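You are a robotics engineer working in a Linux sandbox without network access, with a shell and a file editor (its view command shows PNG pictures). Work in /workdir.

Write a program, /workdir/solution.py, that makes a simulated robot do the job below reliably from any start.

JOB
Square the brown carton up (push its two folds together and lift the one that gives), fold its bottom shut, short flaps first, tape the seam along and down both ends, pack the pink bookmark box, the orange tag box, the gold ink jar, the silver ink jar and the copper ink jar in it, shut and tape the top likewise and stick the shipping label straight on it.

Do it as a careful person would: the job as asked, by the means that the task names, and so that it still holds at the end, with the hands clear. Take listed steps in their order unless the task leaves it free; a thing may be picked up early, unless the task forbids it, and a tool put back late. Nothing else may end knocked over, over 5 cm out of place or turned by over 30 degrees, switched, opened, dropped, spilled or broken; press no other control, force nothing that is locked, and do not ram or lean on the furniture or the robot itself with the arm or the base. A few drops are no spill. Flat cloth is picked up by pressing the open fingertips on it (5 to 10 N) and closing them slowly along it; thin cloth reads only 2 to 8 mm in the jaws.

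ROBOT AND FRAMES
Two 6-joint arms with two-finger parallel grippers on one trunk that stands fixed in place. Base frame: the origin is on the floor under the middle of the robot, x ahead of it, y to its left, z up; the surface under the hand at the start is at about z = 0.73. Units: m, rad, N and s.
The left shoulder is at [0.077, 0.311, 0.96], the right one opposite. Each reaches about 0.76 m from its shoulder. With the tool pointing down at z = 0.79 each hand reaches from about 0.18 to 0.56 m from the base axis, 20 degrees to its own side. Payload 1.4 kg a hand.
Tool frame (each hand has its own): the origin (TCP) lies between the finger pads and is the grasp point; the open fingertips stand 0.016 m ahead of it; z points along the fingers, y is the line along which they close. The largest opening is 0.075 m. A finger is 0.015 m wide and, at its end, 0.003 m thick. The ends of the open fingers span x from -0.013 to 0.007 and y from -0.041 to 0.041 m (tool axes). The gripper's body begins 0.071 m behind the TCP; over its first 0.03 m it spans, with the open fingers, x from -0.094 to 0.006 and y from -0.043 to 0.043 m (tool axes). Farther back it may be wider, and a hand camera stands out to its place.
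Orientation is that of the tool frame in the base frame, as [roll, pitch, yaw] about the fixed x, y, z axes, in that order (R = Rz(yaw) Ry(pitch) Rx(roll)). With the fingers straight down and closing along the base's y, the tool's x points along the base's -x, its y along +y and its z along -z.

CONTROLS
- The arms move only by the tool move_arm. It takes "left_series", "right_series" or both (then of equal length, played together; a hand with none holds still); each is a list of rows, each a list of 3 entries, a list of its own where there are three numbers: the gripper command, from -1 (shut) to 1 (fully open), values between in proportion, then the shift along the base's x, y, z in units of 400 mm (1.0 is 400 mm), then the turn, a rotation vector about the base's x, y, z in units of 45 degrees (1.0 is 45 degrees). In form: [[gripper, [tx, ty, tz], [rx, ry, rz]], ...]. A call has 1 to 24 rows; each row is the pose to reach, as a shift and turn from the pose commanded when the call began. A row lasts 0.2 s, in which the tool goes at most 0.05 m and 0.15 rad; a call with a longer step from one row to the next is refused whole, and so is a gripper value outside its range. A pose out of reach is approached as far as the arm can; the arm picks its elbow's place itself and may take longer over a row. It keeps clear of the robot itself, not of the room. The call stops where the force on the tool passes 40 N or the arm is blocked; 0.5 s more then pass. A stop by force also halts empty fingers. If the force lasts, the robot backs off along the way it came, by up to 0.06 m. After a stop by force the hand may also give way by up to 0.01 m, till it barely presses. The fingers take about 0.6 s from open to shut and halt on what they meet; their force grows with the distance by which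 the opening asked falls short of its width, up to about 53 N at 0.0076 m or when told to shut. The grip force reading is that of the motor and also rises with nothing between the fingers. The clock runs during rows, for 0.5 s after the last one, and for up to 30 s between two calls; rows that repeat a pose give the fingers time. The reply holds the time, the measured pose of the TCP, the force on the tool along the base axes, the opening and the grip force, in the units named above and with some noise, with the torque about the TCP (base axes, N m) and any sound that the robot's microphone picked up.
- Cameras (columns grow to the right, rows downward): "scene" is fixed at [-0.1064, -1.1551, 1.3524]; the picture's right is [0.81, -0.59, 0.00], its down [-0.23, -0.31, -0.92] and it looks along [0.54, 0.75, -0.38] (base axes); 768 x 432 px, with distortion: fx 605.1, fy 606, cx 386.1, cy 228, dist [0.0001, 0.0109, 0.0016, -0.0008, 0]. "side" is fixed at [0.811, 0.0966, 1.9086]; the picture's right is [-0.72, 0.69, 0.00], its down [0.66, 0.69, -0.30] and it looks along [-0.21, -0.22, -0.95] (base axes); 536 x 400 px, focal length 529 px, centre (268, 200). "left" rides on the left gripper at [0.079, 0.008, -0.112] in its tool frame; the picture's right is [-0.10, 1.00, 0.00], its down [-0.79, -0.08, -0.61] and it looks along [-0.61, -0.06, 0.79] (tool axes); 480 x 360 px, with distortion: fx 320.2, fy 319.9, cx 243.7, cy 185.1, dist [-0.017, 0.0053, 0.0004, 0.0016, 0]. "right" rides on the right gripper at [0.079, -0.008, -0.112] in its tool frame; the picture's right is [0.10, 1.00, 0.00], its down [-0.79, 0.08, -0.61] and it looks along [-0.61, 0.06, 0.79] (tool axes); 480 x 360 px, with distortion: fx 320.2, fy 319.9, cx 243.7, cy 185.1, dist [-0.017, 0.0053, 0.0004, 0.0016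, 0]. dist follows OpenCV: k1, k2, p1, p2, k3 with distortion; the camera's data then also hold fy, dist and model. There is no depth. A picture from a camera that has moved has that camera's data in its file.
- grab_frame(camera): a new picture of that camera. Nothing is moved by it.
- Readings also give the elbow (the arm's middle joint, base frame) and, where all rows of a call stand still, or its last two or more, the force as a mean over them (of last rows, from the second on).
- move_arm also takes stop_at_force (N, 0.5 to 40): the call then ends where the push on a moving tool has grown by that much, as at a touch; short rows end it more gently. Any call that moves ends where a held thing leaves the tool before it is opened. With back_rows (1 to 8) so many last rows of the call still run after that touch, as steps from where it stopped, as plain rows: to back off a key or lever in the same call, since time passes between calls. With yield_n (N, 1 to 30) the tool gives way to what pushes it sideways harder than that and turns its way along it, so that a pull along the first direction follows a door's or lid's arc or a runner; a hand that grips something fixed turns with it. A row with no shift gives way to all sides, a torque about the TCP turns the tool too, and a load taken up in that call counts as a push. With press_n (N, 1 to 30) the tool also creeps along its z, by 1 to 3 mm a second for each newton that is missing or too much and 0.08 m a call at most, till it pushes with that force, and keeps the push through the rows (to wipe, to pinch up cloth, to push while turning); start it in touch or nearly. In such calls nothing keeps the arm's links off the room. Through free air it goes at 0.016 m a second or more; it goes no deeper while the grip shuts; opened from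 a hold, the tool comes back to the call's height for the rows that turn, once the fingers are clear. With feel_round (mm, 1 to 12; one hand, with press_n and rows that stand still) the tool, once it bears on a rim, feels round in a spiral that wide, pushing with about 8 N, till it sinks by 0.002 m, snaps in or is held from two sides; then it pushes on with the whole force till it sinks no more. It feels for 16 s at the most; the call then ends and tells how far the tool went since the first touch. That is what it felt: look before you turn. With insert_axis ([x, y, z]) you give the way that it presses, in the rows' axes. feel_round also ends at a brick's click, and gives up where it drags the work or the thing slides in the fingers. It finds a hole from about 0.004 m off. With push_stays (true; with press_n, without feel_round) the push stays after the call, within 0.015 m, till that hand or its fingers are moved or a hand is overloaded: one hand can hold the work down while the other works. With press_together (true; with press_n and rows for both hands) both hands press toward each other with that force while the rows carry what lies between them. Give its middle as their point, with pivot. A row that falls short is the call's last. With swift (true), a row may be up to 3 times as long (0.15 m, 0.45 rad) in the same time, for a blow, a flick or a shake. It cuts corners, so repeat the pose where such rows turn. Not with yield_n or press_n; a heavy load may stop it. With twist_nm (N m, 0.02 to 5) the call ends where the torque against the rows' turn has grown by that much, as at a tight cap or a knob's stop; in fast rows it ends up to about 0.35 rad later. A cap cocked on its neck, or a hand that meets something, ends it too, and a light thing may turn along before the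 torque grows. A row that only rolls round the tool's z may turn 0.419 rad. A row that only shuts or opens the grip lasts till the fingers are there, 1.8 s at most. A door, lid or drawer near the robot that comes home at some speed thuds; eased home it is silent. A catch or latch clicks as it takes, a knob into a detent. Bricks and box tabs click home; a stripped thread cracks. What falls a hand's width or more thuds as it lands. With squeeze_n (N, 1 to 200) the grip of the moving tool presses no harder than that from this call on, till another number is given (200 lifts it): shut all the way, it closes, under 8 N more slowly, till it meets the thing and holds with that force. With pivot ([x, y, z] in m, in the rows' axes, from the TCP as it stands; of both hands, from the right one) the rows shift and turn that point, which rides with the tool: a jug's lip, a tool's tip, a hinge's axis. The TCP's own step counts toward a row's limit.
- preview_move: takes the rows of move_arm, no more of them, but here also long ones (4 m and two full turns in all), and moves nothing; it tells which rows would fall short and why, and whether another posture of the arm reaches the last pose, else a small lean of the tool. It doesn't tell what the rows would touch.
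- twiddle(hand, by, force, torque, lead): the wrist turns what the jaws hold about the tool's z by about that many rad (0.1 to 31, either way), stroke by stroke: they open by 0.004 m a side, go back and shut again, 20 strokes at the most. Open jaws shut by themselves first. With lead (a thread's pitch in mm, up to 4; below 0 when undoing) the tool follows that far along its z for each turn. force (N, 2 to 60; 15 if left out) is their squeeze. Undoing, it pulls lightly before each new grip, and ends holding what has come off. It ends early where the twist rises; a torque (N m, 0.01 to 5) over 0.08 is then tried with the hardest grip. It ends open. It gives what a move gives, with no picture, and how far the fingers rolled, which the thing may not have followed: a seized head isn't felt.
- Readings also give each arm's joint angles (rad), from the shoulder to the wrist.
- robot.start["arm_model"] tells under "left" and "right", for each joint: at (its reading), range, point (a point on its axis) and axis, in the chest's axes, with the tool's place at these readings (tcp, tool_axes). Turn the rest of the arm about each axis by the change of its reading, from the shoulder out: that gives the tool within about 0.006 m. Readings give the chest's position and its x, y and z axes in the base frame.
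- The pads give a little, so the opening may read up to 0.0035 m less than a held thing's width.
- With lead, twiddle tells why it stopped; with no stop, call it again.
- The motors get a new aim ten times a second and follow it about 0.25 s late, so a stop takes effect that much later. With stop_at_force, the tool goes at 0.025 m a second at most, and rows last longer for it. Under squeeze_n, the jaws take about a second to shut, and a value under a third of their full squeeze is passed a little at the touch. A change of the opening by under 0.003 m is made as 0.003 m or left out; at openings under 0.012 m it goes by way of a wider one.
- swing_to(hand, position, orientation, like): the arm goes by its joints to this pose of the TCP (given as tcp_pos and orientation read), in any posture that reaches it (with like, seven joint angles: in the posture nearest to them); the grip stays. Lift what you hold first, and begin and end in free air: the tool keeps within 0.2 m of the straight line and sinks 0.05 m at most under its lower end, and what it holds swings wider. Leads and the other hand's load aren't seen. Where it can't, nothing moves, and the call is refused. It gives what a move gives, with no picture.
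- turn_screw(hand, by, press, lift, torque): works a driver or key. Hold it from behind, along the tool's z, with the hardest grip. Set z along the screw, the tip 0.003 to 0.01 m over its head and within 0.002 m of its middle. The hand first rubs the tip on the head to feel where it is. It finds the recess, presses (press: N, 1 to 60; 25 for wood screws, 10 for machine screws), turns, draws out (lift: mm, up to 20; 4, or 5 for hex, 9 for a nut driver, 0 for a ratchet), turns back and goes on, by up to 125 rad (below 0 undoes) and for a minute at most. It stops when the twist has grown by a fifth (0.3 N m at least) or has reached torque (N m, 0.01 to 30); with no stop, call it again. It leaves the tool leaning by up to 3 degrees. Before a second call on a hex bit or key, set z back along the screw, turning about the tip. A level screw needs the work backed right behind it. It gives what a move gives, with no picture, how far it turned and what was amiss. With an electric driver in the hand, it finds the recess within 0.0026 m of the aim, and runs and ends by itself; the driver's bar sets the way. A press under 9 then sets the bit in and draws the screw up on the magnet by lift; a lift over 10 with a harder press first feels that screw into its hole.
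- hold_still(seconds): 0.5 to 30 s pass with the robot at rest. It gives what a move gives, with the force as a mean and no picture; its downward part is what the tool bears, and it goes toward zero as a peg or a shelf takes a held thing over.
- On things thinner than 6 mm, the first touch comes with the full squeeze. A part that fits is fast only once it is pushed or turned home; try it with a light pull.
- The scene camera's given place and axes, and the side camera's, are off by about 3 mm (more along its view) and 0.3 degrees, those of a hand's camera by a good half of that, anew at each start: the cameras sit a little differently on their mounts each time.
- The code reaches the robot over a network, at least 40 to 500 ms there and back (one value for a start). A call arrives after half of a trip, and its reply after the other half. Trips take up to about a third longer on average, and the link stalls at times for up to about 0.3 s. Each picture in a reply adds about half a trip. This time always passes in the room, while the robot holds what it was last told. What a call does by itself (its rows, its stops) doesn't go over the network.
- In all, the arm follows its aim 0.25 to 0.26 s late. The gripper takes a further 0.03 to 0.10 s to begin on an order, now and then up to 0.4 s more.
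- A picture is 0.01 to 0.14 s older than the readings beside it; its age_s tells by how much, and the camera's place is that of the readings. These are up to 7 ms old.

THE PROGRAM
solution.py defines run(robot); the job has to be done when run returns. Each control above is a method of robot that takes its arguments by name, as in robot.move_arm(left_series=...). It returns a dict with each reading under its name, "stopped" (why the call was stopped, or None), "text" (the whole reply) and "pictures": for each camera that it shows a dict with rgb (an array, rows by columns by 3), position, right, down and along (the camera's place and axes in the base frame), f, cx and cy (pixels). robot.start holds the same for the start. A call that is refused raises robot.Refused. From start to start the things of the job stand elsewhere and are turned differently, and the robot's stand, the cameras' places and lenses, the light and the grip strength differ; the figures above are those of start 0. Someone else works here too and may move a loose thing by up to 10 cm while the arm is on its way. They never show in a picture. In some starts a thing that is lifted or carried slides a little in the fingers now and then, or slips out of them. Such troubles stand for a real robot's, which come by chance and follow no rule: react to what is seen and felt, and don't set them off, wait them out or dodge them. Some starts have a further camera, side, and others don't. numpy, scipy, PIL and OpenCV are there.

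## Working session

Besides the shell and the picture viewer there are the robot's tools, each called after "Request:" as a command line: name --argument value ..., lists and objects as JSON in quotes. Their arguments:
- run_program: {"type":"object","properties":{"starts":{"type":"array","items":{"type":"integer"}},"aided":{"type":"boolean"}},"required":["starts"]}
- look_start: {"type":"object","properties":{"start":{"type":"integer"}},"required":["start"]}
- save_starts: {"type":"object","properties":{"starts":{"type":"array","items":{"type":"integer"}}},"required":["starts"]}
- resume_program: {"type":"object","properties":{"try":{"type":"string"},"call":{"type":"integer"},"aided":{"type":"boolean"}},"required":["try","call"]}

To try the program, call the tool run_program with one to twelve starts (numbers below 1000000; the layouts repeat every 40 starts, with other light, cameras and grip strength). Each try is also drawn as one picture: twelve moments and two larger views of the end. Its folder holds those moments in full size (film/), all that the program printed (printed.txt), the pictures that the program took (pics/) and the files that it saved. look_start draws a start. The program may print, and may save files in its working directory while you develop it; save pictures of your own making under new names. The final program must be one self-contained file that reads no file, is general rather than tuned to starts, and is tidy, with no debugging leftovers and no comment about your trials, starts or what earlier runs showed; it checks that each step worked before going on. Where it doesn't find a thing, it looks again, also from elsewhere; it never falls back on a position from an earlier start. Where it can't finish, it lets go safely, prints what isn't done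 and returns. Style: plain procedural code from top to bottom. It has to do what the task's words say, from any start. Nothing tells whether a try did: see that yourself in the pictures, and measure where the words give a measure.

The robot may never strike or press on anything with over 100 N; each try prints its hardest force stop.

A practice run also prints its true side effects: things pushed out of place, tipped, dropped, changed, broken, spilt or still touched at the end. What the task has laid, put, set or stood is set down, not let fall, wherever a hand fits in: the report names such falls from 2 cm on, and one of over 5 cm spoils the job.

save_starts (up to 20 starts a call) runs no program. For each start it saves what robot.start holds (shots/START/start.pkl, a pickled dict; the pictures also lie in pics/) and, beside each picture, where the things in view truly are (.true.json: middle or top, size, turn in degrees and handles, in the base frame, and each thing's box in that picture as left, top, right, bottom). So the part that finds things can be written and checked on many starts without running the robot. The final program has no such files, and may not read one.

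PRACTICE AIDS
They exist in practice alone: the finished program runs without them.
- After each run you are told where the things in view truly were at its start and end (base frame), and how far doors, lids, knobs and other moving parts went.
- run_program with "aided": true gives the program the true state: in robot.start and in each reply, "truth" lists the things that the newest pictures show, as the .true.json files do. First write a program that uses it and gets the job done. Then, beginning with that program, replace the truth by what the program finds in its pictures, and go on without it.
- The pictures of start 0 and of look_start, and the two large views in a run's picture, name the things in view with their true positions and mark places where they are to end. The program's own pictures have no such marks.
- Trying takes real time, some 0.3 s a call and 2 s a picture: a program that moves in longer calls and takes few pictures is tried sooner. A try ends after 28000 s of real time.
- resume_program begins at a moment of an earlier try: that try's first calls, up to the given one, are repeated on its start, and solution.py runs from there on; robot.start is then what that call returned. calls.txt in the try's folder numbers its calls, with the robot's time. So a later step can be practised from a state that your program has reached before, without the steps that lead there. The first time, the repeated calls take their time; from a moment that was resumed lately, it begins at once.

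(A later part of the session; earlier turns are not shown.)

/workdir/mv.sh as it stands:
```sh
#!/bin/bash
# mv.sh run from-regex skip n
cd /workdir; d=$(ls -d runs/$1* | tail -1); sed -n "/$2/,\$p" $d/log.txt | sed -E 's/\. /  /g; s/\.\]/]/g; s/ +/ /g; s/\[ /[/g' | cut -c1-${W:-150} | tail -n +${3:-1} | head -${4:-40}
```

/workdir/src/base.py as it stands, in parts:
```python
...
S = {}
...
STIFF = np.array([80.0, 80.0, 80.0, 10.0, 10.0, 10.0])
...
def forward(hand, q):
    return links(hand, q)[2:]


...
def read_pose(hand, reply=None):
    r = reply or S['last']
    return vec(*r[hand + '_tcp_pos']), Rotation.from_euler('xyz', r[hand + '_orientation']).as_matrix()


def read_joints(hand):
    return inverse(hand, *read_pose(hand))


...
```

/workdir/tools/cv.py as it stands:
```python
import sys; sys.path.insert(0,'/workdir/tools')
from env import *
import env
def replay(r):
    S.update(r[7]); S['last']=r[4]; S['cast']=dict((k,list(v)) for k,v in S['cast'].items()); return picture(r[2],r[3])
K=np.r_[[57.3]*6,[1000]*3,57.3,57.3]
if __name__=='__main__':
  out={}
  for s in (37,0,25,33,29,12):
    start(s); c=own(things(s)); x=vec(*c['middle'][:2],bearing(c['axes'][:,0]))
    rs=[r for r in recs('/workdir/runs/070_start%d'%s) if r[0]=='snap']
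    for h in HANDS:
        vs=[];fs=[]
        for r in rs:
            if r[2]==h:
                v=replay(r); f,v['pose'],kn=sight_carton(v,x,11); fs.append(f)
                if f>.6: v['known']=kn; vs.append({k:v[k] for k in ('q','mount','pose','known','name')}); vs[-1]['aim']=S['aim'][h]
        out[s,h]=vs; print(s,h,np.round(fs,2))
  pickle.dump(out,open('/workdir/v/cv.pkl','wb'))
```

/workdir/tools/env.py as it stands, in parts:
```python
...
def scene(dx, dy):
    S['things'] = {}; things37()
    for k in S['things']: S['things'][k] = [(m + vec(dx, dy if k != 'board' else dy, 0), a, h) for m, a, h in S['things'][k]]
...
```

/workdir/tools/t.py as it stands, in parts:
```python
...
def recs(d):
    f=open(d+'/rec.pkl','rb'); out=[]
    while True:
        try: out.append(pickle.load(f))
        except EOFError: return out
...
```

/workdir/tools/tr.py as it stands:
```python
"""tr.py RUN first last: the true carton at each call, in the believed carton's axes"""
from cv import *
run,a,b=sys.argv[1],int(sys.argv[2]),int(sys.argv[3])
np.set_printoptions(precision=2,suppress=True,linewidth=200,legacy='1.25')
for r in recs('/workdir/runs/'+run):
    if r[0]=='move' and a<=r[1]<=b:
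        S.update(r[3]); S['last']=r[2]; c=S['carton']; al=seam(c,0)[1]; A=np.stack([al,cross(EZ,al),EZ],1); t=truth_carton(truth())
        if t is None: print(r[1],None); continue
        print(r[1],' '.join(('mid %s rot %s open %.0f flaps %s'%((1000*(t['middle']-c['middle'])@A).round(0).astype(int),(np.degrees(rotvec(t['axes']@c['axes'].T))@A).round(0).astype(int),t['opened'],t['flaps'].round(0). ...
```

Request:
run_program --starts '[111,123,130,141]' --aided true

```text
start 111: the program ran to its end; ended at 842 s after 388 calls; force stops 0; side effects: none; picture: runs/089_start111/film.png
truly, at the start (base frame, m): brown carton middle [0.518, -0.175, 0.732], turned -83.0 degrees; pink bookmark box middle [0.485, 0.105, 0.746], turned -90.0 degrees; brown carton inside top [0.474, -0.181, 0.808], turned -83.0 degrees; orange tag box middle [0.57, 0.105, 0.75], turned -90.0 degrees; gold ink jar middle [0.648, 0.169, 0.754], turned -90.0 degrees; silver ink jar middle [0.648, 0.105, 0.754], turned -90.0 degrees; copper ink jar middle [0.648, 0.041, 0.754], turned -90.0 degrees; shipping label middle [0.753, 0.05, 0.805], turned -109.0 degrees; brown carton front bottom flap middle [0.43, -0.186, 0.732], turned to 0.0 degrees (shut 90.0, open 0.0); brown carton left bottom flap middle [0.429, -0.151, 0.738], turned to 0.0 degrees (shut 90.0, open 0.0); brown carton back bottom flap middle [0.449, -0.335, 0.741], turned to 0.0 degrees (shut 90.0, open 0.0); brown carton left wall middle [0.514, -0.14, 0.738], turned to 2.0 degrees (shut 90.0, open 0.0); brown carton right bottom flap middle [0.457, -0.369, 0.734], turned to -0.0 degrees (shut 90.0, open 0.0); brown carton back wall middle [0.537, -0.324, 0.741], turned to 178.0 degrees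 (shut 90.0, open 0.0); brown carton right wall middle [0.541, -0.359, 0.734], turned to 2.0 degrees (shut 90.0, open 0.0); brown carton left top flap middle [0.598, -0.13, 0.738], turned to 0.0 degrees (shut 90.0, open 0.0)
truly, at the end (base frame, m): brown carton middle [0.526, -0.125, 0.856], turned 135.0 degrees; pink bookmark box middle [0.485, 0.105, 0.746], turned -90.0 degrees; brown carton inside top [0.472, -0.179, 0.901], turned 135.0 degrees; orange tag box middle [0.57, 0.105, 0.75], turned -90.0 degrees; gold ink jar middle [0.648, 0.169, 0.754], turned -90.0 degrees; silver ink jar middle [0.648, 0.105, 0.754], turned -90.0 degrees; copper ink jar middle [0.648, 0.041, 0.754], turned -90.0 degrees; shipping label middle [0.753, 0.05, 0.805], turned -109.0 degrees; brown carton back wall middle [0.415, -0.231, 0.856], turned to 91.2 degrees (shut 90.0, open 0.0); brown carton back bottom flap middle [0.442, -0.205, 0.907], turned to 90.2 degrees (shut 90.0, open 0.0); brown carton left bottom flap middle [0.523, -0.23, 0.903], turned to 90.0 degrees (shut 90.0, open 0.0); brown carton left wall middle [0.549, -0.258, 0.856], turned to 88.8 degrees (shut 90.0, open 0.0); brown carton back top flap middle [0.415, -0.232, 0.768], turned to -0.2 degrees (shut 90.0, open 0.0); brown carton front bottom flap middle [0.499, -0.152, 0.907], turned to 90.3 degrees (shut 90.0, open 0.0); brown carton right bottom flap middle [0.418, -0.127, 0.901], turned to 93.3 degrees (shut 90.0, open 0.0); brown carton left top flap middle [0.549, -0.258, 0.772], turned to 0.0 degrees (shut 90.0, open 0.0)
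truly, parts that move: brown carton front bottom flap turns from 90 (shut) to 0 (open) degrees: 0 at the start, 0 to 90.3 on the way, 90.3 at the end; brown carton left bottom flap turns from 90 (shut) to 0 (open) degrees: 0 at the start, 0 to 99.1 on the way, 90 at the end; brown carton back bottom flap turns from 90 (shut) to 0 (open) degrees: 0 at the start, -12.7 to 90.3 on the way, 90.2 at the end; brown carton left wall turns from 90 (shut) to 0 (open) degrees: 2 at the start, 2 to 135 on the way, 88.8 at the end; brown carton right bottom flap turns from 90 (shut) to 0 (open) degrees: -0 at the start, -3.9 to 172 on the way, 93.3 at the end; brown carton back wall turns from 90 (shut) to 0 (open) degrees: 178 at the start, 45 to 178 on the way, 91.2 at the end; brown carton right wall turns from 90 (shut) to 0 (open) degrees: 2 at the start, 2 to 135 on the way, 88.8 at the end; brown carton left top flap turns from 90 (shut) to 0 (open) degrees: 0 at the start, 0 to 0 on the way, 0 at the end
While squaring the carton up: the carton is not as it should be.
While shutting and taping the bottom: the tape gun did not come round the carton's edge.
While letting go: a pose is out of the right arm's reach.
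While shutting and taping the bottom: a pose is out of the right arm's reach.
Not done: shutting and taping the bottom; turning the carton over; packing the pink bookmark box; packing the orange tag box; packing the gold ink jar; packing the silver ink jar; packing the copper ink jar; shutting and taping the top; taking the label; laying the label on; rubbing the label on; putting the tape gun back.

start 123: the program ran to its end; ended at 274 s after 142 calls; force stops 0; side effects: order tray was pushed out of place; picture: runs/089_start123/film.png
truly, at the start (base frame, m): brown carton middle [0.407, -0.175, 0.732], turned -95.0 degrees; pink bookmark box middle [0.293, 0.115, 0.746], turned -91.0 degrees; brown carton inside top [0.363, -0.171, 0.808], turned -95.0 degrees; orange tag box middle [0.378, 0.114, 0.75], turned -91.0 degrees; gold ink jar middle [0.457, 0.177, 0.754], turned -91.0 degrees; silver ink jar middle [0.456, 0.113, 0.754], turned -91.0 degrees; copper ink jar middle [0.456, 0.049, 0.754], turned -91.0 degrees; shipping label middle [0.568, 0.048, 0.805], turned -95.0 degrees; brown carton left bottom flap middle [0.326, -0.132, 0.738], turned to 0.0 degrees (shut 90.0, open 0.0); brown carton front bottom flap middle [0.319, -0.167, 0.732], turned to 0.0 degrees (shut 90.0, open 0.0); brown carton left wall middle [0.41, -0.14, 0.738], turned to 2.0 degrees (shut 90.0, open 0.0); brown carton back bottom flap middle [0.304, -0.316, 0.741], turned to 0.0 degrees (shut 90.0, open 0.0); order tray middle [0.373, 0.114, 0.735], turned -91.0 degrees; brown carton back wall middle [0.393, -0.324, 0.741], turned to 178.0 degrees (shut 90.0, open 0.0); brown carton left top flap middle [0.495, -0.148, 0.738], turned to 0.0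 degrees (shut 90.0, open 0.0); brown carton front top flap middle [0.495, -0.183, 0.732], turned to 0.0 degrees (shut 90.0, open 0.0)
truly, at the end (base frame, m): pink bookmark box middle [0.317, 0.068, 0.746], turned -96.0 degrees; brown carton inside top [0.331, -0.141, 0.808], turned -97.0 degrees; orange tag box middle [0.401, 0.061, 0.75], turned -96.0 degrees; gold ink jar middle [0.486, 0.115, 0.754], turned -97.0 degrees; silver ink jar middle [0.479, 0.054, 0.754], turned -97.0 degrees; copper ink jar middle [0.477, 0.01, 0.754], turned -89.0 degrees; shipping label middle [0.568, 0.048, 0.805], turned -95.0 degrees; red tape gun middle [0.391, -0.582, 0.759], turned 13.0 degrees; brown carton back wall middle [0.357, -0.296, 0.741], turned to 178.0 degrees (shut 90.0, open 0.0); brown carton back top flap middle [0.445, -0.307, 0.741], turned to 0.2 degrees (shut 90.0, open 0.0); brown carton back bottom flap middle [0.268, -0.284, 0.741], turned to 0.2 degrees (shut 90.0, open 0.0); orange t-shirt middle [0.601, 0.353, 0.766], its own corners (two of the hem, then the upper outer ends) [[0.605, 0.274, 0.735], [0.597, 0.346, 0.735], [0.699, 0.402, 0.735], [0.524, 0.298, 0.735]], the middle of its top edge [0.624, 0.437, 0.739], 21% lying open; shirt basket middle [0.61, 0.35, 0.772], turned 0.0 degrees; order tray middle [0.396, 0.062, 0.735], turned -97.0 degrees; brown carton front top flap middle [0.463, -0.158, 0.732], turned to 0.1 degrees (shut 90.0, open 0.0); brown carton front bottom flap middle [0.287, -0.136, 0.732], turned to 0.1 degrees (shut 90.0, open 0.0)
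truly, parts that move: brown carton left bottom flap turns from 90 (shut) to 0 (open) degrees: 0 at the start, 0 to 0.3 on the way, 0.2 at the end; brown carton front bottom flap turns from 90 (shut) to 0 (open) degrees: 0 at the start, 0 to 0.3 on the way, 0.1 at the end; brown carton left wall turns from 90 (shut) to 0 (open) degrees: 2 at the start, 2 to 2.1 on the way, 2 at the end; brown carton back bottom flap turns from 90 (shut) to 0 (open) degrees: 0 at the start, 0 to 0.2 on the way, 0.2 at the end; brown carton back wall turns from 90 (shut) to 0 (open) degrees: 178 at the start, 177.9 to 178 on the way, 178 at the end; brown carton left top flap turns from 90 (shut) to 0 (open) degrees: 0 at the start, -0.1 to 0 on the way, -0 at the end; brown carton front top flap turns from 90 (shut) to 0 (open) degrees: 0 at the start, -0.1 to 0.4 on the way, 0.1 at the end; brown carton back top flap turns from 90 (shut) to 0 (open) degrees: 0 at the start, 0 to 0.2 on the way, 0.2 at the end
While squaring the carton up: the fold does not give.
While squaring the carton up: the fold does not give.
Not done: squaring the carton up; standing it on its top; shutting and taping the bottom; turning the carton over; packing the pink bookmark box; packing the orange tag box; packing the gold ink jar; packing the silver ink jar; packing the copper ink jar; shutting and taping the top; taking the label; laying the label on; rubbing the label on; putting the tape gun back.

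start 130: the program ran to its end; ended at 352 s after 164 calls; force stops 0; side effects: none; picture: runs/089_start130/film.png
truly, at the start (base frame, m): brown carton middle [0.409, -0.17, 0.732], turned -84.0 degrees; pink bookmark box middle [0.343, 0.115, 0.746], turned -91.0 degrees; brown carton inside top [0.365, -0.174, 0.808], turned -84.0 degrees; orange tag box middle [0.428, 0.114, 0.75], turned -91.0 degrees; gold ink jar middle [0.507, 0.176, 0.754], turned -91.0 degrees; silver ink jar middle [0.506, 0.112, 0.754], turned -91.0 degrees; copper ink jar middle [0.505, 0.048, 0.754], turned -91.0 degrees; shipping label middle [0.64, 0.039, 0.805], turned -92.0 degrees; brown carton left bottom flap middle [0.321, -0.143, 0.738], turned to 0.0 degrees (shut 90.0, open 0.0); brown carton front bottom flap middle [0.321, -0.179, 0.732], turned to 0.0 degrees (shut 90.0, open 0.0); brown carton left wall middle [0.406, -0.135, 0.738], turned to 2.0 degrees (shut 90.0, open 0.0); brown carton back bottom flap middle [0.335, -0.328, 0.741], turned to 0.0 degrees (shut 90.0, open 0.0); brown carton back wall middle [0.424, -0.319, 0.741], turned to 178.0 degrees (shut 90.0, open 0.0); brown carton left top flap middle [0.49, -0.127, 0.738], turned to 0.0 degrees (shut 90.0, open 0.0); brown carton front top flap middle [0.498, -0.161, 0.732], turned to 0.0 degrees (shut 90.0, open 0.0); brown carton right bottom flap middle [0.343, -0.362, 0.734], turned to -0.0 degrees (shut 90.0, open 0.0)
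truly, at the end (base frame, m): pink bookmark box middle [0.313, 0.11, 0.746], turned -99.0 degrees; brown carton inside top [0.328, -0.106, 0.808], turned -99.0 degrees; orange tag box middle [0.396, 0.1, 0.75], turned -100.0 degrees; gold ink jar middle [0.484, 0.148, 0.754], turned -98.0 degrees; silver ink jar middle [0.474, 0.086, 0.754], turned -99.0 degrees; copper ink jar middle [0.466, 0.017, 0.754], turned -97.0 degrees; shipping label middle [0.64, 0.039, 0.805], turned -92.0 degrees; brown carton right wall middle [0.344, -0.296, 0.734], turned to 2.0 degrees (shut 90.0, open 0.0); brown carton right top flap middle [0.428, -0.309, 0.734], turned to -0.0 degrees (shut 90.0, open 0.0); brown carton back wall middle [0.35, -0.261, 0.741], turned to 178.0 degrees (shut 90.0, open 0.0); red tape gun middle [0.469, -0.569, 0.759], turned 1.0 degrees; brown carton back top flap middle [0.438, -0.275, 0.741], turned to 0.0 degrees (shut 90.0, open 0.0); brown carton right bottom flap middle [0.261, -0.283, 0.734], turned to -0.0 degrees (shut 90.0, open 0.0); brown carton back bottom flap middle [0.262, -0.248, 0.741], turned to 0.0 degrees (shut 90.0, open 0.0); orange t-shirt middle [0.651, 0.353, 0.766], its own corners (two of the hem, then the upper outer ends) [[0.655, 0.274, 0.735], [0.647, 0.346, 0.735], [0.749, 0.402, 0.735], [0.574, 0.298, 0.735]], the middle of its top edge [0.674, 0.437, 0.739], 21% lying open; shirt basket middle [0.66, 0.35, 0.772], turned 0.0 degrees
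truly, parts that move: brown carton left bottom flap turns from 90 (shut) to 0 (open) degrees: 0 at the start, 0 to 0.4 on the way, 0.3 at the end; brown carton front bottom flap turns from 90 (shut) to 0 (open) degrees: 0 at the start, 0 to 0 on the way, 0 at the end; brown carton left wall turns from 90 (shut) to 0 (open) degrees: 2 at the start, 2 to 2.1 on the way, 2 at the end; brown carton back bottom flap turns from 90 (shut) to 0 (open) degrees: 0 at the start, 0 to 0 on the way, 0 at the end; brown carton back wall turns from 90 (shut) to 0 (open) degrees: 178 at the start, 178 to 178 on the way, 178 at the end; brown carton left top flap turns from 90 (shut) to 0 (open) degrees: 0 at the start, 0 to 0 on the way, 0 at the end; brown carton front top flap turns from 90 (shut) to 0 (open) degrees: 0 at the start, 0 to 0 on the way, 0 at the end; brown carton right bottom flap turns from 90 (shut) to 0 (open) degrees: -0 at the start, -0 to -0 on the way, -0 at the end
While squaring the carton up: the fold does not give.
While squaring the carton up: the fold does not give.
Not done: squaring the carton up; standing it on its top; shutting and taping the bottom; turning the carton over; packing the pink bookmark box; packing the orange tag box; packing the gold ink jar; packing the silver ink jar; packing the copper ink jar; shutting and taping the top; taking the label; laying the label on; rubbing the label on; putting the tape gun back.

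start 141: the program ran to its end; ended at 799 s after 398 calls; force stops 0; side effects: none; picture: runs/089_start141/film.png
truly, at the start (base frame, m): brown carton middle [0.479, -0.189, 0.732], turned -91.0 degrees; pink bookmark box middle [0.395, 0.085, 0.746], turned -83.0 degrees; brown carton inside top [0.434, -0.188, 0.808], turned -91.0 degrees; orange tag box middle [0.48, 0.094, 0.75], turned -83.0 degrees; gold ink jar middle [0.55, 0.167, 0.754], turned -83.0 degrees; silver ink jar middle [0.557, 0.103, 0.754], turned -83.0 degrees; copper ink jar middle [0.564, 0.04, 0.754], turned -83.0 degrees; shipping label middle [0.669, 0.047, 0.805], turned -97.0 degrees; brown carton left bottom flap middle [0.395, -0.152, 0.738], turned to 0.0 degrees (shut 90.0, open 0.0); brown carton front bottom flap middle [0.39, -0.187, 0.732], turned to 0.0 degrees (shut 90.0, open 0.0); brown carton left wall middle [0.48, -0.154, 0.738], turned to 2.0 degrees (shut 90.0, open 0.0); brown carton back bottom flap middle [0.387, -0.337, 0.741], turned to 0.0 degrees (shut 90.0, open 0.0); brown carton right bottom flap middle [0.39, -0.372, 0.734], turned to -0.0 degrees (shut 90.0, open 0.0); brown carton back wall middle [0.476, -0.339, 0.741], turned to 178.0 degrees (shut 90.0, open 0.0); brown carton left top flap middle [0.565, -0.155, 0.738], turned to 0.0 degrees (shut 90.0, open 0.0); brown carton right wall middle [0.475, -0.374, 0.734], turned to 2.0 degrees (shut 90.0, open 0.0)
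truly, at the end (base frame, m): brown carton middle [0.496, -0.145, 0.856], turned 131.0 degrees; pink bookmark box middle [0.396, 0.093, 0.746], turned -85.0 degrees; brown carton inside top [0.437, -0.195, 0.901], turned 131.0 degrees; orange tag box middle [0.48, 0.1, 0.75], turned -85.0 degrees; gold ink jar middle [0.553, 0.17, 0.754], turned -86.0 degrees; silver ink jar middle [0.558, 0.107, 0.754], turned -85.0 degrees; copper ink jar middle [0.563, 0.043, 0.754], turned -85.0 degrees; shipping label middle [0.669, 0.047, 0.805], turned -97.0 degrees; brown carton back bottom flap middle [0.402, -0.225, 0.93], turned to 53.2 degrees (shut 90.0, open 0.0); brown carton back wall middle [0.379, -0.245, 0.856], turned to 90.5 degrees (shut 90.0, open 0.0); brown carton left bottom flap middle [0.485, -0.25, 0.905], turned to 87.4 degrees (shut 90.0, open 0.0); brown carton left wall middle [0.51, -0.28, 0.856], turned to 89.5 degrees (shut 90.0, open 0.0); red tape gun middle [0.425, -0.594, 0.759], turned 45.0 degrees; brown carton back top flap middle [0.378, -0.245, 0.768], turned to -0.2 degrees (shut 90.0, open 0.0); brown carton front bottom flap middle [0.473, -0.165, 0.931], turned to 51.8 degrees (shut 90.0, open 0.0); brown carton right bottom flap middle [0.389, -0.139, 0.902], turned to 92.5 degrees (shut 90.0, open 0.0)
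truly, parts that move: brown carton left bottom flap turns from 90 (shut) to 0 (open) degrees: 0 at the start, 0 to 91.3 on the way, 87.4 at the end; brown carton front bottom flap turns from 90 (shut) to 0 (open) degrees: 0 at the start, -0.2 to 90.3 on the way, 51.8 at the end; brown carton left wall turns from 90 (shut) to 0 (open) degrees: 2 at the start, 2 to 135 on the way, 89.5 at the end; brown carton back bottom flap turns from 90 (shut) to 0 (open) degrees: 0 at the start, -5.1 to 90.3 on the way, 53.2 at the end; brown carton right bottom flap turns from 90 (shut) to 0 (open) degrees: -0 at the start, -5.2 to 172 on the way, 92.5 at the end; brown carton back wall turns from 90 (shut) to 0 (open) degrees: 178 at the start, 45 to 178 on the way, 90.5 at the end; brown carton left top flap turns from 90 (shut) to 0 (open) degrees: 0 at the start, 0 to 0 on the way, -0 at the end; brown carton right wall turns from 90 (shut) to 0 (open) degrees: 2 at the start, 2 to 135 on the way, 89.5 at the end
While shutting and taping the bottom: a long flap has sprung up.
While shutting and taping the bottom: a long flap has sprung up.
Not done: shutting and taping the bottom; turning the carton over; packing the pink bookmark box; packing the orange tag box; packing the gold ink jar; packing the silver ink jar; packing the copper ink jar; shutting and taping the top; taking the label; laying the label on; rubbing the label on; putting the tape gun back.
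```

```bash
cd /workdir; ./mv.sh 089_start123 "^square " 1 42 | grep -v "^travel"; cd tools; python3 tr.py 089_start123 76 88 | cut -c1-140
```

```text
square 0 (10, 0) cost 3.0
 #55 l [417 -41 771] e [-4 1 0] F [-2 -1 1] w0.0/40 
 #56 r [385 -446 771] e [1 2 -0] F [1 -0 2] w0.0/39 
 flat [0.401 -0.2452 84.5924] 0.93 ERR 1 4 0
 #59 l [421 -44 747] e [-0 1 8] F [-2 3 7] w0.0/41 
 #59 r [384 -443 740] e [-0 -1 -0] F [-0 -2 1] w0.0/39 
 #60 l [425 -49 740] e [4 -3 1] F [0 1 4] w0.0/41 
 #61 l [424 -48 740] e [3 -2 1] F [-0 0 5] w0.0/40 
 #62 l [424 -48 737] e [3 0 9] F [-5 4 10] w0.0/41 
 #62 r [385 -444 733] e [1 -2 1] F [1 -0 2] w0.0/39 
 #63 l [426 -45 733] e [5 3 4] F [-8 3 15] w0.0/40 
 #64 r [386 -421 729] e [-0 -5 -3] F [3 -3 0] w0.0/39 
 #65 l [426 -46 733] e [5 1 4] F [-6 9 15] w0.0/41 
 #65 r [388 -407 730] e [2 9 -2] F [2 -8 -1] w0.0/39 
 #66 r [385 -405 745] e [-3 3 -6] F [-1 -9 -2] w0.0/39 
 #67 l [415 -99 747] e [-6 -51 18] F [-1 12 9] w0.0/40 
 #67 r [371 -344 757] e [-17 63 6] F [-0 -12 -3] w0.0/39 
 #68 r [344 -330 754] e [-43 77 3] F [-3 -13 -3] w0.0/39 
 #69 l [403 -123 754] e [-18 -75 25] F [-2 7 5] w0.0/41 
 #69 r [344 -330 764] e [-43 75 -4] F [-3 -12 -4] w0.0/39 
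 #70 l [405 -123 757] e [-16 -75 28] F [-2 4 7] w0.0/41 
 #70 r [349 -332 774] e [-39 69 -6] F [-5 -8 -5] w0.0/39 
 #71 l [407 -124 759] e [-14 -76 30] F [0 1 8] w0.0/41 
 #71 r [354 -334 783] e [-34 63 -10] F [-4 -6 -5] w0.0/39 
 #72 l [411 -112 748] e [-10 -64 19] F [0 -0 1] w0.0/40 
 #72 r [375 -324 804] e [-14 67 -0] F [1 0 -0] w0.0/39 
 #73 l [411 -104 740] e [-10 -56 11] F [1 -2 2] w0.0/40 
 #73 r [387 -319 823] e [-3 57 -3] F [-0 -1 -2] w0.0/40 
 #74 r [378 -363 736] e [-9 44 1] F [-0 0 1] w0.0/39 
 #75 l [412 -90 737] e [-9 -42 8] F [-0 -7 6] w0.0/40 
 #75 r [381 -399 731] e [-6 9 -4] F [-1 1 1] w0.0/39 
TROUBLE 75 the fold does not give
 #76 r [381 -406 732] e [-6 8 -4] F [-1 1 1] w0.0/39 
 #77 r [391 -409 778] e [4 4 1] F [1 0 -1] w0.0/40 
 #78 l [412 -87 737] e [-9 -39 8] F [1 -6 6] w0.0/41 
 #79 l [411 -52 754] e [-10 -5 -10] F [1 -2 -2] w0.0/41 
 #80 l [384 360 990] e [-1 2 0] F [2 0 0] w0.0/41 
 #81 r [358 -440 988] e [-1 -1 -2] F [-0 0 2] w0.0/39 
76 mid [-83 -25 0] rot [ 0 0 -7] open 2 flaps [0 0 0 0 0 0 0 0]  rx [-1.   0.  -0.2] lx [-0. -1. -0.]
77 mid [-83 -25 0] rot [ 0 0 -7] open 2 flaps [0 0 0 0 0 0 0 0]  rx [-1.   0.  -0.2] lx [-0. -1. -0.]
78 mid [-83 -26 0] rot [ 0 0 -7] open 2 flaps [0 0 0 0 0 0 0 0]  rx [-1.   0.  -0.2] lx [-0. -1. -0.]
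79 mid [-84 -26 0] rot [ 0 0 -8] open 2 flaps [0 0 0 0 0 0 0 0]  rx [-1.   0.  -0.2] lx [-0. -1.  0.]
80 mid [-83 -26 0] rot [ 0 0 -7] open 2 flaps [0 0 0 0 0 0 0 0]  rx [-1.   0.  -0.2] lx [ 0.2 -0.9 -0.4]
81 mid [-83 -26 0] rot [ 0 0 -8] open 2 flaps [0 0 0 0 0 0 0 0]  rx [-0.3 -0.8 -0.4] lx [ 0.2 -0.9 -0.4]
82 mid [-84 -26 0] rot [ 0 0 -7] open 2 flaps [0 0 0 0 0 0 0 0]  rx [-0.3 -0.8 -0.4] lx [-0.9 -0.2 -0.5]
85 mid [ 5 -2 3] rot [0 2 0] open 2 flaps [0 0 0 0 0 0 0 0]  rx [-0.2 -0.9 -0.4] lx [ 0.3 -0.8 -0.4]
86 mid [ 5 -2 0] rot [0 0 0] open 2 flaps [0 0 0 0 0 0 0 0]  rx [-0.2 -0.9 -0.4] lx [ 1.   0.1 -0.1]
87 mid [ 5 -2 0] rot [0 0 0] open 2 flaps [0 0 0 0 0 0 0 0]  rx [-0.2 -0.9 -0.4] lx [ 1.   0.1 -0.1]
88 mid [ 5 -2 0] rot [0 0 0] open 2 flaps [0 0 0 0 0 0 0 0]  rx [-0.8 -0.1  0.5] lx [ 1.   0.1 -0.1]
```

```bash
cd /workdir && ls runs/089_start123/pics | tail -22 | tr '\n' ' '; ls runs/089_start123/film; sed -n 55,70p runs/089_start123/calls.txt | cut -c1-100; ./mv.sh 089_start130 "^square " 1 22 | grep -v "^travel"; grep -m3 " l \[" runs/087_start123/log.txt
```

```text
067_left.json 067_left.png 072_scene.json 072_scene.png 073_left.json 073_left.png 102_scene.json 102_scene.png 103_left.json 103_left.png 109_scene.json 109_scene.png 122_scene.json 122_scene.png 125_scene.json 125_scene.png 138_scene.json 138_scene.png 141_scene.json 141_scene.png 142_left.json 142_left.png 00_0s.png
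01_13s.png
02_36s.png
03_62s.png
04_83s.png
05_118s.png
06_132s.png
07_160s.png
08_189s.png
09_214s.png
10_233s.png
11_274s.png
55 129.1 s move_arm
56 131.7 s move_arm
57 131.8 s grab_frame
58 131.9 s grab_frame
59 133.5 s move_arm
60 134.4 s move_arm
61 135.4 s move_arm
62 136.9 s move_arm
63 138.3 s move_arm
64 140.9 s move_arm
65 142.5 s move_arm
66 144.2 s move_arm
67 146.8 s move_arm
68 151.6 s move_arm
69 152.6 s move_arm
70 153.7 s move_arm
square 0 (0, 15) cost 0.8
 #90 l [388 6 772] e [-1 0 1] F [-4 1 1] w0.0/46 
 #91 r [320 -396 769] e [-4 1 -2] F [-1 -0 0] w0.0/40 
 flat [0.3545 -0.1951 81.0703] 0.95 ERR -15 2 0
 #94 l [389 2 741] e [0 0 2] F [0 0 1] w0.0/46 
 #94 r [322 -391 740] e [-3 0 -0] F [1 -0 2] w0.0/41 
 #95 l [390 1 739] e [1 -1 -0] F [-2 2 1] w0.0/46 
 #95 r [325 -390 738] e [0 1 -2] F [0 -1 1] w0.0/40 
 #96 l [388 2 739] e [-0 0 0] F [2 -0 -1] w0.0/46 
 #96 r [325 -389 739] e [-0 2 -1] F [0 -0 -1] w0.0/41 
 #97 l [387 -1 731] e [-1 -1 2] F [0 1 4] w0.0/46 
 #97 r [327 -390 733] e [2 1 1] F [-1 -0 1] w0.0/40 
 #98 l [387 -0 729] e [-1 -0 -0] F [1 2 11] w0.0/46 
 #99 r [327 -378 731] e [-2 -13 -1] F [1 -5 0] w0.0/41 
 #100 l [387 -2 730] e [-1 -2 1] F [-0 6 12] w0.0/46 
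 #100 r [327 -376 731] e [-2 -11 -1] F [-0 -11 1] w0.0/41 
 #101 r [327 -376 750] e [0 -0 -1] F [-1 -6 -3] w0.0/41 
 #102 l [386 -11 731] e [-2 -11 3] F [2 18 13] w0.0/46 
 #102 r [329 -367 753] e [1 9 2] F [-4 -19 -0] w0.0/41 
 #103 r [329 -366 752] e [2 11 1] F [-3 -26 -1] w0.0/40 
  #76 l [403. -31. 741.] e [-1.  1.  2.] F [-4.  2.  0.] w0.0/41 
  #77 l [405. -33. 740.] e [ 2. -0.  1.] F [-4.  2.  2.] w0.0/40 
  #78 l [404. -32. 737.] e [ 1. -0. -2.] F [ 1. -0.  1.] w0.0/41 
```

View /workdir/runs/089_start123/film.png

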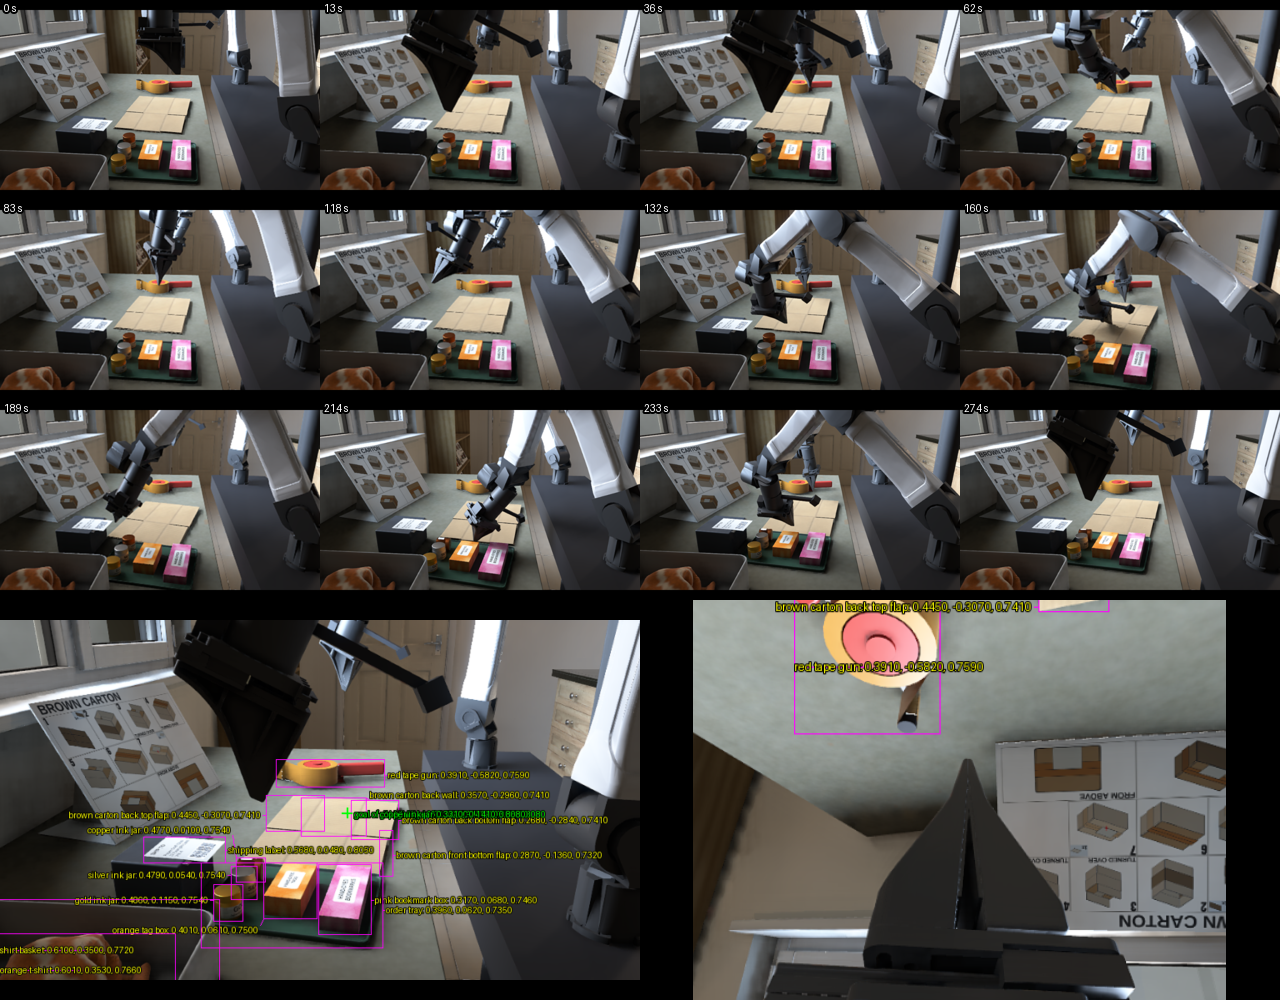

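```bash
cd /workdir && python3 - <<'E'
from PIL import Image
a=Image.open('runs/089_start123/film/07_160s.png'); b=Image.open('runs/089_start123/pics/057_scene.png') if 0 else None
print(a.size)
import glob
fs=sorted(glob.glob('runs/089_start123/pics/*scene.png')); print(fs)
w,h=a.size
a=a.crop((int(w*.2),int(h*.3),int(w*.65),int(h*.95))).resize((640,560),Image.LANCZOS)
c=Image.open('runs/089_start123/film/06_132s.png').crop((int(w*.2),int(h*.3),int(w*.65),int(h*.95))).resize((640,560),Image.LANCZOS)
o=Image.new('RGB',(1280,560)); o.paste(c,(0,0)); o.paste(a,(640,0)); o=o.point(lambda v:int(255*(v/255)**.6)); o.save('v/a.png')
E
```

```text
(640, 400)
['runs/089_start123/pics/000_scene.png', 'runs/089_start123/pics/004_scene.png', 'runs/089_start123/pics/061_scene.png', 'runs/089_start123/pics/066_scene.png', 'runs/089_start123/pics/072_scene.png', 'runs/089_start123/pics/102_scene.png', 'runs/089_start123/pics/109_scene.png', 'runs/089_start123/pics/122_scene.png', 'runs/089_start123/pics/125_scene.png', 'runs/089_start123/pics/138_scene.png', 'runs/089_start123/pics/141_scene.png']
```

View /workdir/v/a.png

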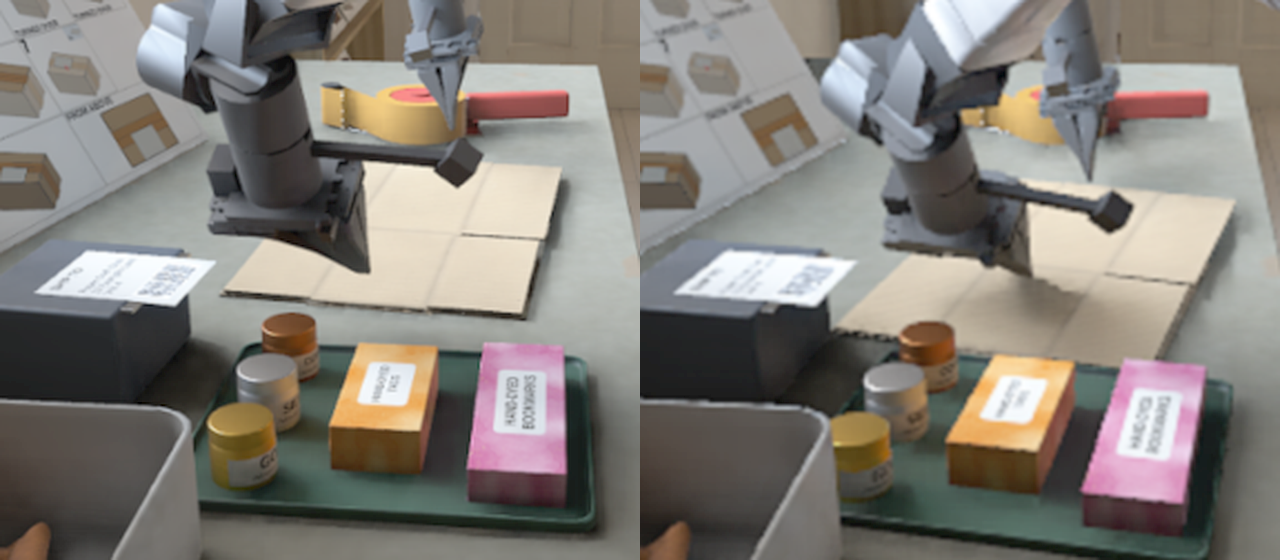

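```bash
cd /workdir && ./mv.sh 089_start130 "^square " 21 20 | grep -v "^travel"; cat tools/tr.py | head -30; cd tools; python3 tr.py 089_start130 100 110 | cut -c1-140; cd ..; cat src/label.py
```

```text
 #102 r [329 -367 753] e [1 9 2] F [-4 -19 -0] w0.0/41 
 #103 r [329 -366 752] e [2 11 1] F [-3 -26 -1] w0.0/40 
 #104 l [387 -11 732] e [-1 -11 3] F [2 20 11] w0.0/46 
 #104 r [330 -365 768] e [2 9 0] F [-4 -23 1] w0.0/40 
 #105 l [387 -10 731] e [-1 -10 3] F [3 17 9] w0.0/46 
 #105 r [331 -364 780] e [2 7 0] F [-4 -21 0] w0.0/41 
 #106 l [387 -10 731] e [-1 -9 2] F [1 15 9] w0.0/46 
 #106 r [331 -363 792] e [2 3 -0] F [-4 -19 2] w0.0/41 
 #107 l [387 -9 731] e [-1 -9 2] F [2 12 9] w0.0/46 
 #107 r [331 -361 803] e [1 -2 -1] F [-4 -15 2] w0.0/40 
 #108 l [387 -7 731] e [-1 -7 2] F [2 10 8] w0.0/46 
 #108 r [333 -357 825] e [1 -12 -0] F [-3 -14 2] w0.0/40 
 #109 r [328 -372 734] e [1 5 -1] F [0 -7 1] w0.0/41 
 #110 l [388 -5 730] e [-0 -5 1] F [1 1 7] w0.0/45 
 #110 r [327 -375 734] e [0 1 -1] F [-0 1 2] w0.0/40 
TROUBLE 110 the fold does not give
 #111 r [328 -381 735] e [-0 1 -2] F [1 -0 2] w0.0/40 
 #112 r [331 -383 775] e [3 -0 2] F [-0 1 -2] w0.0/40 
 #113 l [388 -5 730] e [-0 -5 1] F [1 1 7] w0.0/46 
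 #114 l [385 -2 769] e [-3 -2 -2] F [0 0 -1] w0.0/46 
"""tr.py RUN first last: the true carton at each call, in the believed carton's axes"""
from cv import *
run,a,b=sys.argv[1],int(sys.argv[2]),int(sys.argv[3])
np.set_printoptions(precision=2,suppress=True,linewidth=200,legacy='1.25')
for r in recs('/workdir/runs/'+run):
    if r[0]=='move' and a<=r[1]<=b:
        S.update(r[3]); S['last']=r[2]; c=S['carton']; al=seam(c,0)[1]; A=np.stack([al,cross(EZ,al),EZ],1); t=truth_carton(truth())
        if t is None: print(r[1],None); continue
        print(r[1],' '.join(('mid %s rot %s open %.0f flaps %s'%((1000*(t['middle']-c['middle'])@A).round(0).astype(int),(np.degrees(rotvec(t['axes']@c['axes'].T))@A).round(0).astype(int),t['opened'],t['flaps'].round(0).astype(int))).split()), ' rx',(pose('right')[1][:,0]@A).round(1),'lx',(pose('left')[1][:,0]@A).round(1))
100 mid [-6 3 1] rot [0 0 0] open 2 flaps [0 0 0 0 0 0 0 0]  rx [-0.9 -0.2 -0.2] lx [-0. -1.  0.]
101 mid [-6 3 10] rot [ 0 -3 0] open 2 flaps [0 0 0 0 0 0 0 0]  rx [-0.9 -0.3 -0.2] lx [-0. -1.  0.]
102 mid [-11 2 11] rot [ 0 -3 0] open 2 flaps [0 0 0 0 0 0 0 0]  rx [-1.  -0.3 -0.2] lx [-0. -1. -0.]
103 mid [-11 3 10] rot [ 0 -3 0] open 2 flaps [0 0 0 0 0 0 0 0]  rx [-1.  -0.2 -0.1] lx [-0. -1. -0.]
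104 mid [-12 3 19] rot [ 0 -6 0] open 2 flaps [0 0 0 0 0 0 0 0]  rx [-1.  -0.3 -0.2] lx [-0. -1. -0.]
105 mid [-13 3 25] rot [ 0 -8 0] open 2 flaps [0 0 0 0 0 0 0 0]  rx [-1.  -0.2 -0.2] lx [-0. -1. -0.]
106 mid [-14 3 31] rot [ 0 -10 0] open 2 flaps [0 0 0 0 0 0 0 0]  rx [-0.9 -0.2 -0.2] lx [-0. -1. -0.]
107 mid [-15 3 37] rot [ 0 -11 0] open 2 flaps [0 0 0 0 0 0 0 0]  rx [-0.9 -0.2 -0.2] lx [-0. -1. -0.]
108 mid [-17 3 47] rot [ 0 -15 0] open 2 flaps [0 0 0 0 0 0 0 0]  rx [-0.9 -0.2 -0.3] lx [-0. -1. -0.]
109 mid [-11 3 2] rot [0 0 0] open 2 flaps [0 0 0 0 0 0 0 0]  rx [-1.  -0.2 -0.2] lx [-0. -1. -0.]
110 mid [-11 2 0] rot [0 0 0] open 2 flaps [0 0 0 0 0 0 0 0]  rx [-0.9 -0.3 -0.2] lx [-0. -1. -0.]


# ---------------------------------------------------------------- the label

LABEL, BITE = vec(0.1, 0.076, 0), 0.015


def label_hold(place, axes, hold, tilt, by=(0, 0, 0)):
    """The tool's pose on the near end of a label that lies at a place."""
    return tip_at(place + axes @ (vec(BITE - LABEL[0] / 2, 0, 0) + by), axes @ rot(EY, tilt) @ hold)


def label_berth():
    middle, along = seam(S['carton'], 1)
    across = cross(EZ, along)
    return middle + 0.028 * across, np.stack([along, across, EZ], 1)


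def take_label():
    """The left hand draws the label off its feeder, with a hold in which it can also lay it on the carton."""
    park('right')
    view_carton()
    seek('label', [look_down(S['at']['label'], hand='left')])
    fed, berth = placed(S['at']['label'], TABLE + 0.075), label_berth()
    holds = [rot(EZ, yaw) @ frame(EX, side * EY) for yaw in range(-40, 41, 10) for side in (-1, 1)]
    ways = [(abs(hold[1, 2]), [label_hold(*fed, hold, 12, (back, 0, 0)) + (hold,) for back in (-0.05, -0.004)]
             + [label_hold(*berth, hold, tilt, (0, 0, up)) + (hold,) for tilt, up in ((12, 0.06), (25, 0.008))]) for hold in holds]
    way, cost = easiest('left', ways, obstacles(), 0.01)
    hold = S['bite'] = way[0][2]
    log('label', 'cost %.1f' % cost, hold[:, 2], hold[:, 0])
    open_to('left', 0.03)
    travel('left', way[0][:2])
    settle('left')
    go('left', label_hold(*fed, hold, 12), step=0.01)
    settle('left', tries=2)
    grip('left', 0, rows=4, squeeze_n=200)
    go('left', *[label_hold(*fed, hold, 12, by) for by in ((-0.02, 0, 0.004), (-0.06, 0, 0.015))], step=0.006)
    go('left', label_hold(*fed, hold, 12, (-0.11, 0, 0.05)), step=0.012)
    must(width('left') > 0.00005, 'the fingers missed the label')


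def lay_label():
    """The left hand lays the label on the carton, and lets go of it once the right one holds it down."""
    berth, hold = label_berth(), S['bite']
    must(width('left') > 0.00005, 'the label is not in the fingers')
    S['held']['left'] = np.array([[x, 0, z, 0.02] for x in (-0.02, 0.02) for z in (0.04, 0.085)])
    travel('left', label_hold(*berth, hold, 12, (0, 0, 0.08)))
    settle('left')
    mark('over')
    for tilt, by in ((12, (0.004, 0, 0.045)), (12, (0.003, 0, 0.025)), (18, (0.001, 0, 0.012)), (25, (0, 0, 0.004))):
        go('left', label_hold(*berth, hold, tilt, by), step=0.006)
    let_off('left')
    settle('left', tries=1)
    bear('right', [berth[0] + 0.02 * berth[1][:, 0]], 6, [S['want']['left']])
    open_to('left', 0.012)
    go('left', label_hold(*berth, hold, 25, (0, 0, 0.009)), rest=3)
    go('left', label_hold(*berth, hold, 25, (-0.05, 0, 0.01)), step=0.005)
    go('left', label_hold(*berth, hold, 25, (-0.07, 0, 0.04)))
    park('left')
    lift_off('right')


def find_label():
    """The place and axes of the label on the carton."""
    place, axes = label_berth()
    aim_camera('right', place - 0.02 * axes[:, 1], -EZ, 0.3)
    views = [picture('right')]

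    def make(x):
        return [part(placed(x, place[2]), np.zeros(3), LABEL / 2 + 0.0002, 'white')]

    guesses = search(make, views, [], place, (0.06, 0.06), 0.008, bearing(axes[:, 0]) + np.arange(-40, 41, 8), 2) + [vec(*place[:2], bearing(axes[:, 0]))]
    x, found = max([refine(make, x, vec(0.02, 0.02, 10), views, [], slops(views), (0.01, 0.006, 0.004, 0.003))[:2] for x in guesses], key=lambda fit: fit[1])
    log('  label', x, place, bearing(axes[:, 0]), 'found %.2f' % found, error('label', x))
    must(found > 0.35, 'the label is not on the carton')
    return placed(x, place[2])


def rub_label():
    """Strokes the label from its middle outward with the right fingertips."""
    place, axes = find_label()
    ends = [place + axes @ (LABEL * vec(a, b, 0) / 2 * 0.8) for a, b in ((-1, 0), (-1, 1), (1, 1), (1, 0), (1, -1), (-1, -1))]
    cost = np.max([pose_costs('right', *touching(at + rise * EZ, tool_axes(), -EZ), obstacles('carton'), None, 0, plates(S['carton']))
                   for at in ends for rise in (0, 0.02)], 0) + 3 * (1 + tool_axes()[:, 2, 2]) ** 2
    R = tool_axes()[cost.argmin()]
    log('rub', 'cost %.1f' % cost.min())
    travel('right', touching(place + 0.03 * EZ, R, -EZ))
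    for at in ends:
        start = (2 * place + at) / 3 - 0.3 * (at - place) @ axes[:, 0] * axes[:, 0]
        go('right', touching(start + 0.015 * EZ, R, -EZ), touching(start + 0.003 * EZ, R, -EZ), touching(start, R, -EZ) + (-5 * EZ,),
           touching(at, R, -EZ), touching(at + 0.015 * EZ, R, -EZ) + (0 * EZ,), step=0.01, rest=0)
    lift_off('right')
    see_carton(free='right')
    askew = wrap(bearing(find_label()[1][:, 0]) - bearing(S['carton']['axes'][:, 0]), 180)
    if abs(askew) > 10:
        print('Not done: the label is stuck on %.0f degrees askew.' % abs(askew))
```

```bash
cd /workdir/tools && cat > tq.py <<'E'
from cv import *
run,a,b=sys.argv[1],int(sys.argv[2]),int(sys.argv[3])
np.set_printoptions(precision=1,suppress=True,linewidth=200,legacy='1.25')
for r in recs('/workdir/runs/'+run):
    if r[0]=='move' and a<=r[1]<=b:
        S.update(r[3]); S['last']=r[2]
        print(r[1],' | '.join('%s tq %s lead %.0f F %.0f q %s'%(h[0],(S['aim'][h]-read_joints(h))*STIFF,1000*np.linalg.norm(forward(h,S['aim'][h])[0]-read_pose(h)[0]),np.linalg.norm(r[2][h+'_wrist_force']),S['aim'][h] if r[1]==b else '') for h in sys.argv[4:]), (r[2]['stopped'] or '')[:100])
E
python3 tq.py 083_start123 86 93 right; python3 tq.py 088_start123 87 94 right;  python3 tq.py 089_start130 102 104 right left
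```

```text
86 r tq [ 4.4 -1.1 -0.1  0.9  2.7  0. ] lead 65 F 14 q  
87 r tq [ 5.  -1.   0.2  0.9  3.   0.1] lead 73 F 16 q  
88 r tq [ 5.4 -0.8  0.6  1.   3.3  0. ] lead 81 F 17 q  
89 r tq [ 5.9 -0.9  0.9  1.1  3.7  0. ] lead 90 F 20 q  
90 r tq [ 6.5 -0.8  1.1  1.2  4.   0. ] lead 98 F 22 q  
91 r tq [ 6.9 -0.7  1.3  1.3  4.4 -0. ] lead 106 F 22 q  
92 r tq [ 7.5 -0.5  1.4  1.4  4.7 -0. ] lead 114 F 23 q  
93 r tq [ 8.8 -0.3  1.7  1.5  5.3  0. ] lead 129 F 3 q [-0.2  0.5  2.   0.8  0.3  1.4] stopped in row 2 (right hand): the arm was blocked; the commanded pose is now the measured one
87 r tq [ 5.1 -1.   0.8  1.   2.9  0.1] lead 73 F 16 q  
88 r tq [ 5.7 -0.9  1.1  1.1  3.2  0. ] lead 82 F 18 q  
89 r tq [ 6.1 -0.5  1.2  1.2  3.6  0. ] lead 90 F 19 q  
90 r tq [ 6.6 -0.4  1.4  1.3  3.9  0. ] lead 98 F 21 q  
91 r tq [ 7.1 -0.3  1.6  1.4  4.3  0. ] lead 106 F 23 q  
92 r tq [ 7.6 -0.2  1.8  1.5  4.6  0. ] lead 114 F 24 q  
93 r tq [ 8.1 -0.1  2.   1.6  5.   0. ] lead 122 F 26 q  
94 r tq [9.5 0.  2.4 1.7 5.6 0. ] lead 138 F 2 q [-0.3  0.5  2.   0.9  0.3  1.4] stopped in row 3 (right hand): the arm was blocked (hand on something outside); the commanded pose i
102 r tq [ 5.7 -0.9  0.3  0.8  4.2  0.2] lead 93 F 19 q  | l tq [-7.   4.  -0.1 -1.5 -1.7 -0.5] lead 63 F 22 q  
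103 r tq [ 8.1 -0.8  2.5  0.6  3.6  0.5] lead 92 F 26 q  | l tq [-7.1  3.9  0.2 -1.6 -1.7 -0.5] lead 63 F 24 q  
104 r tq [ 8.1 -0.7  0.1  0.7  3.4  0.6] lead 88 F 23 q [-0.2  0.3  2.2  0.6  0.2  1.2] | l tq [-7.   3.  -0.5 -1.5 -1.8 -0.5] lead 66 F 23 q [-0.6  1.   1.5  0.3 -0.7 -0.3] 
```

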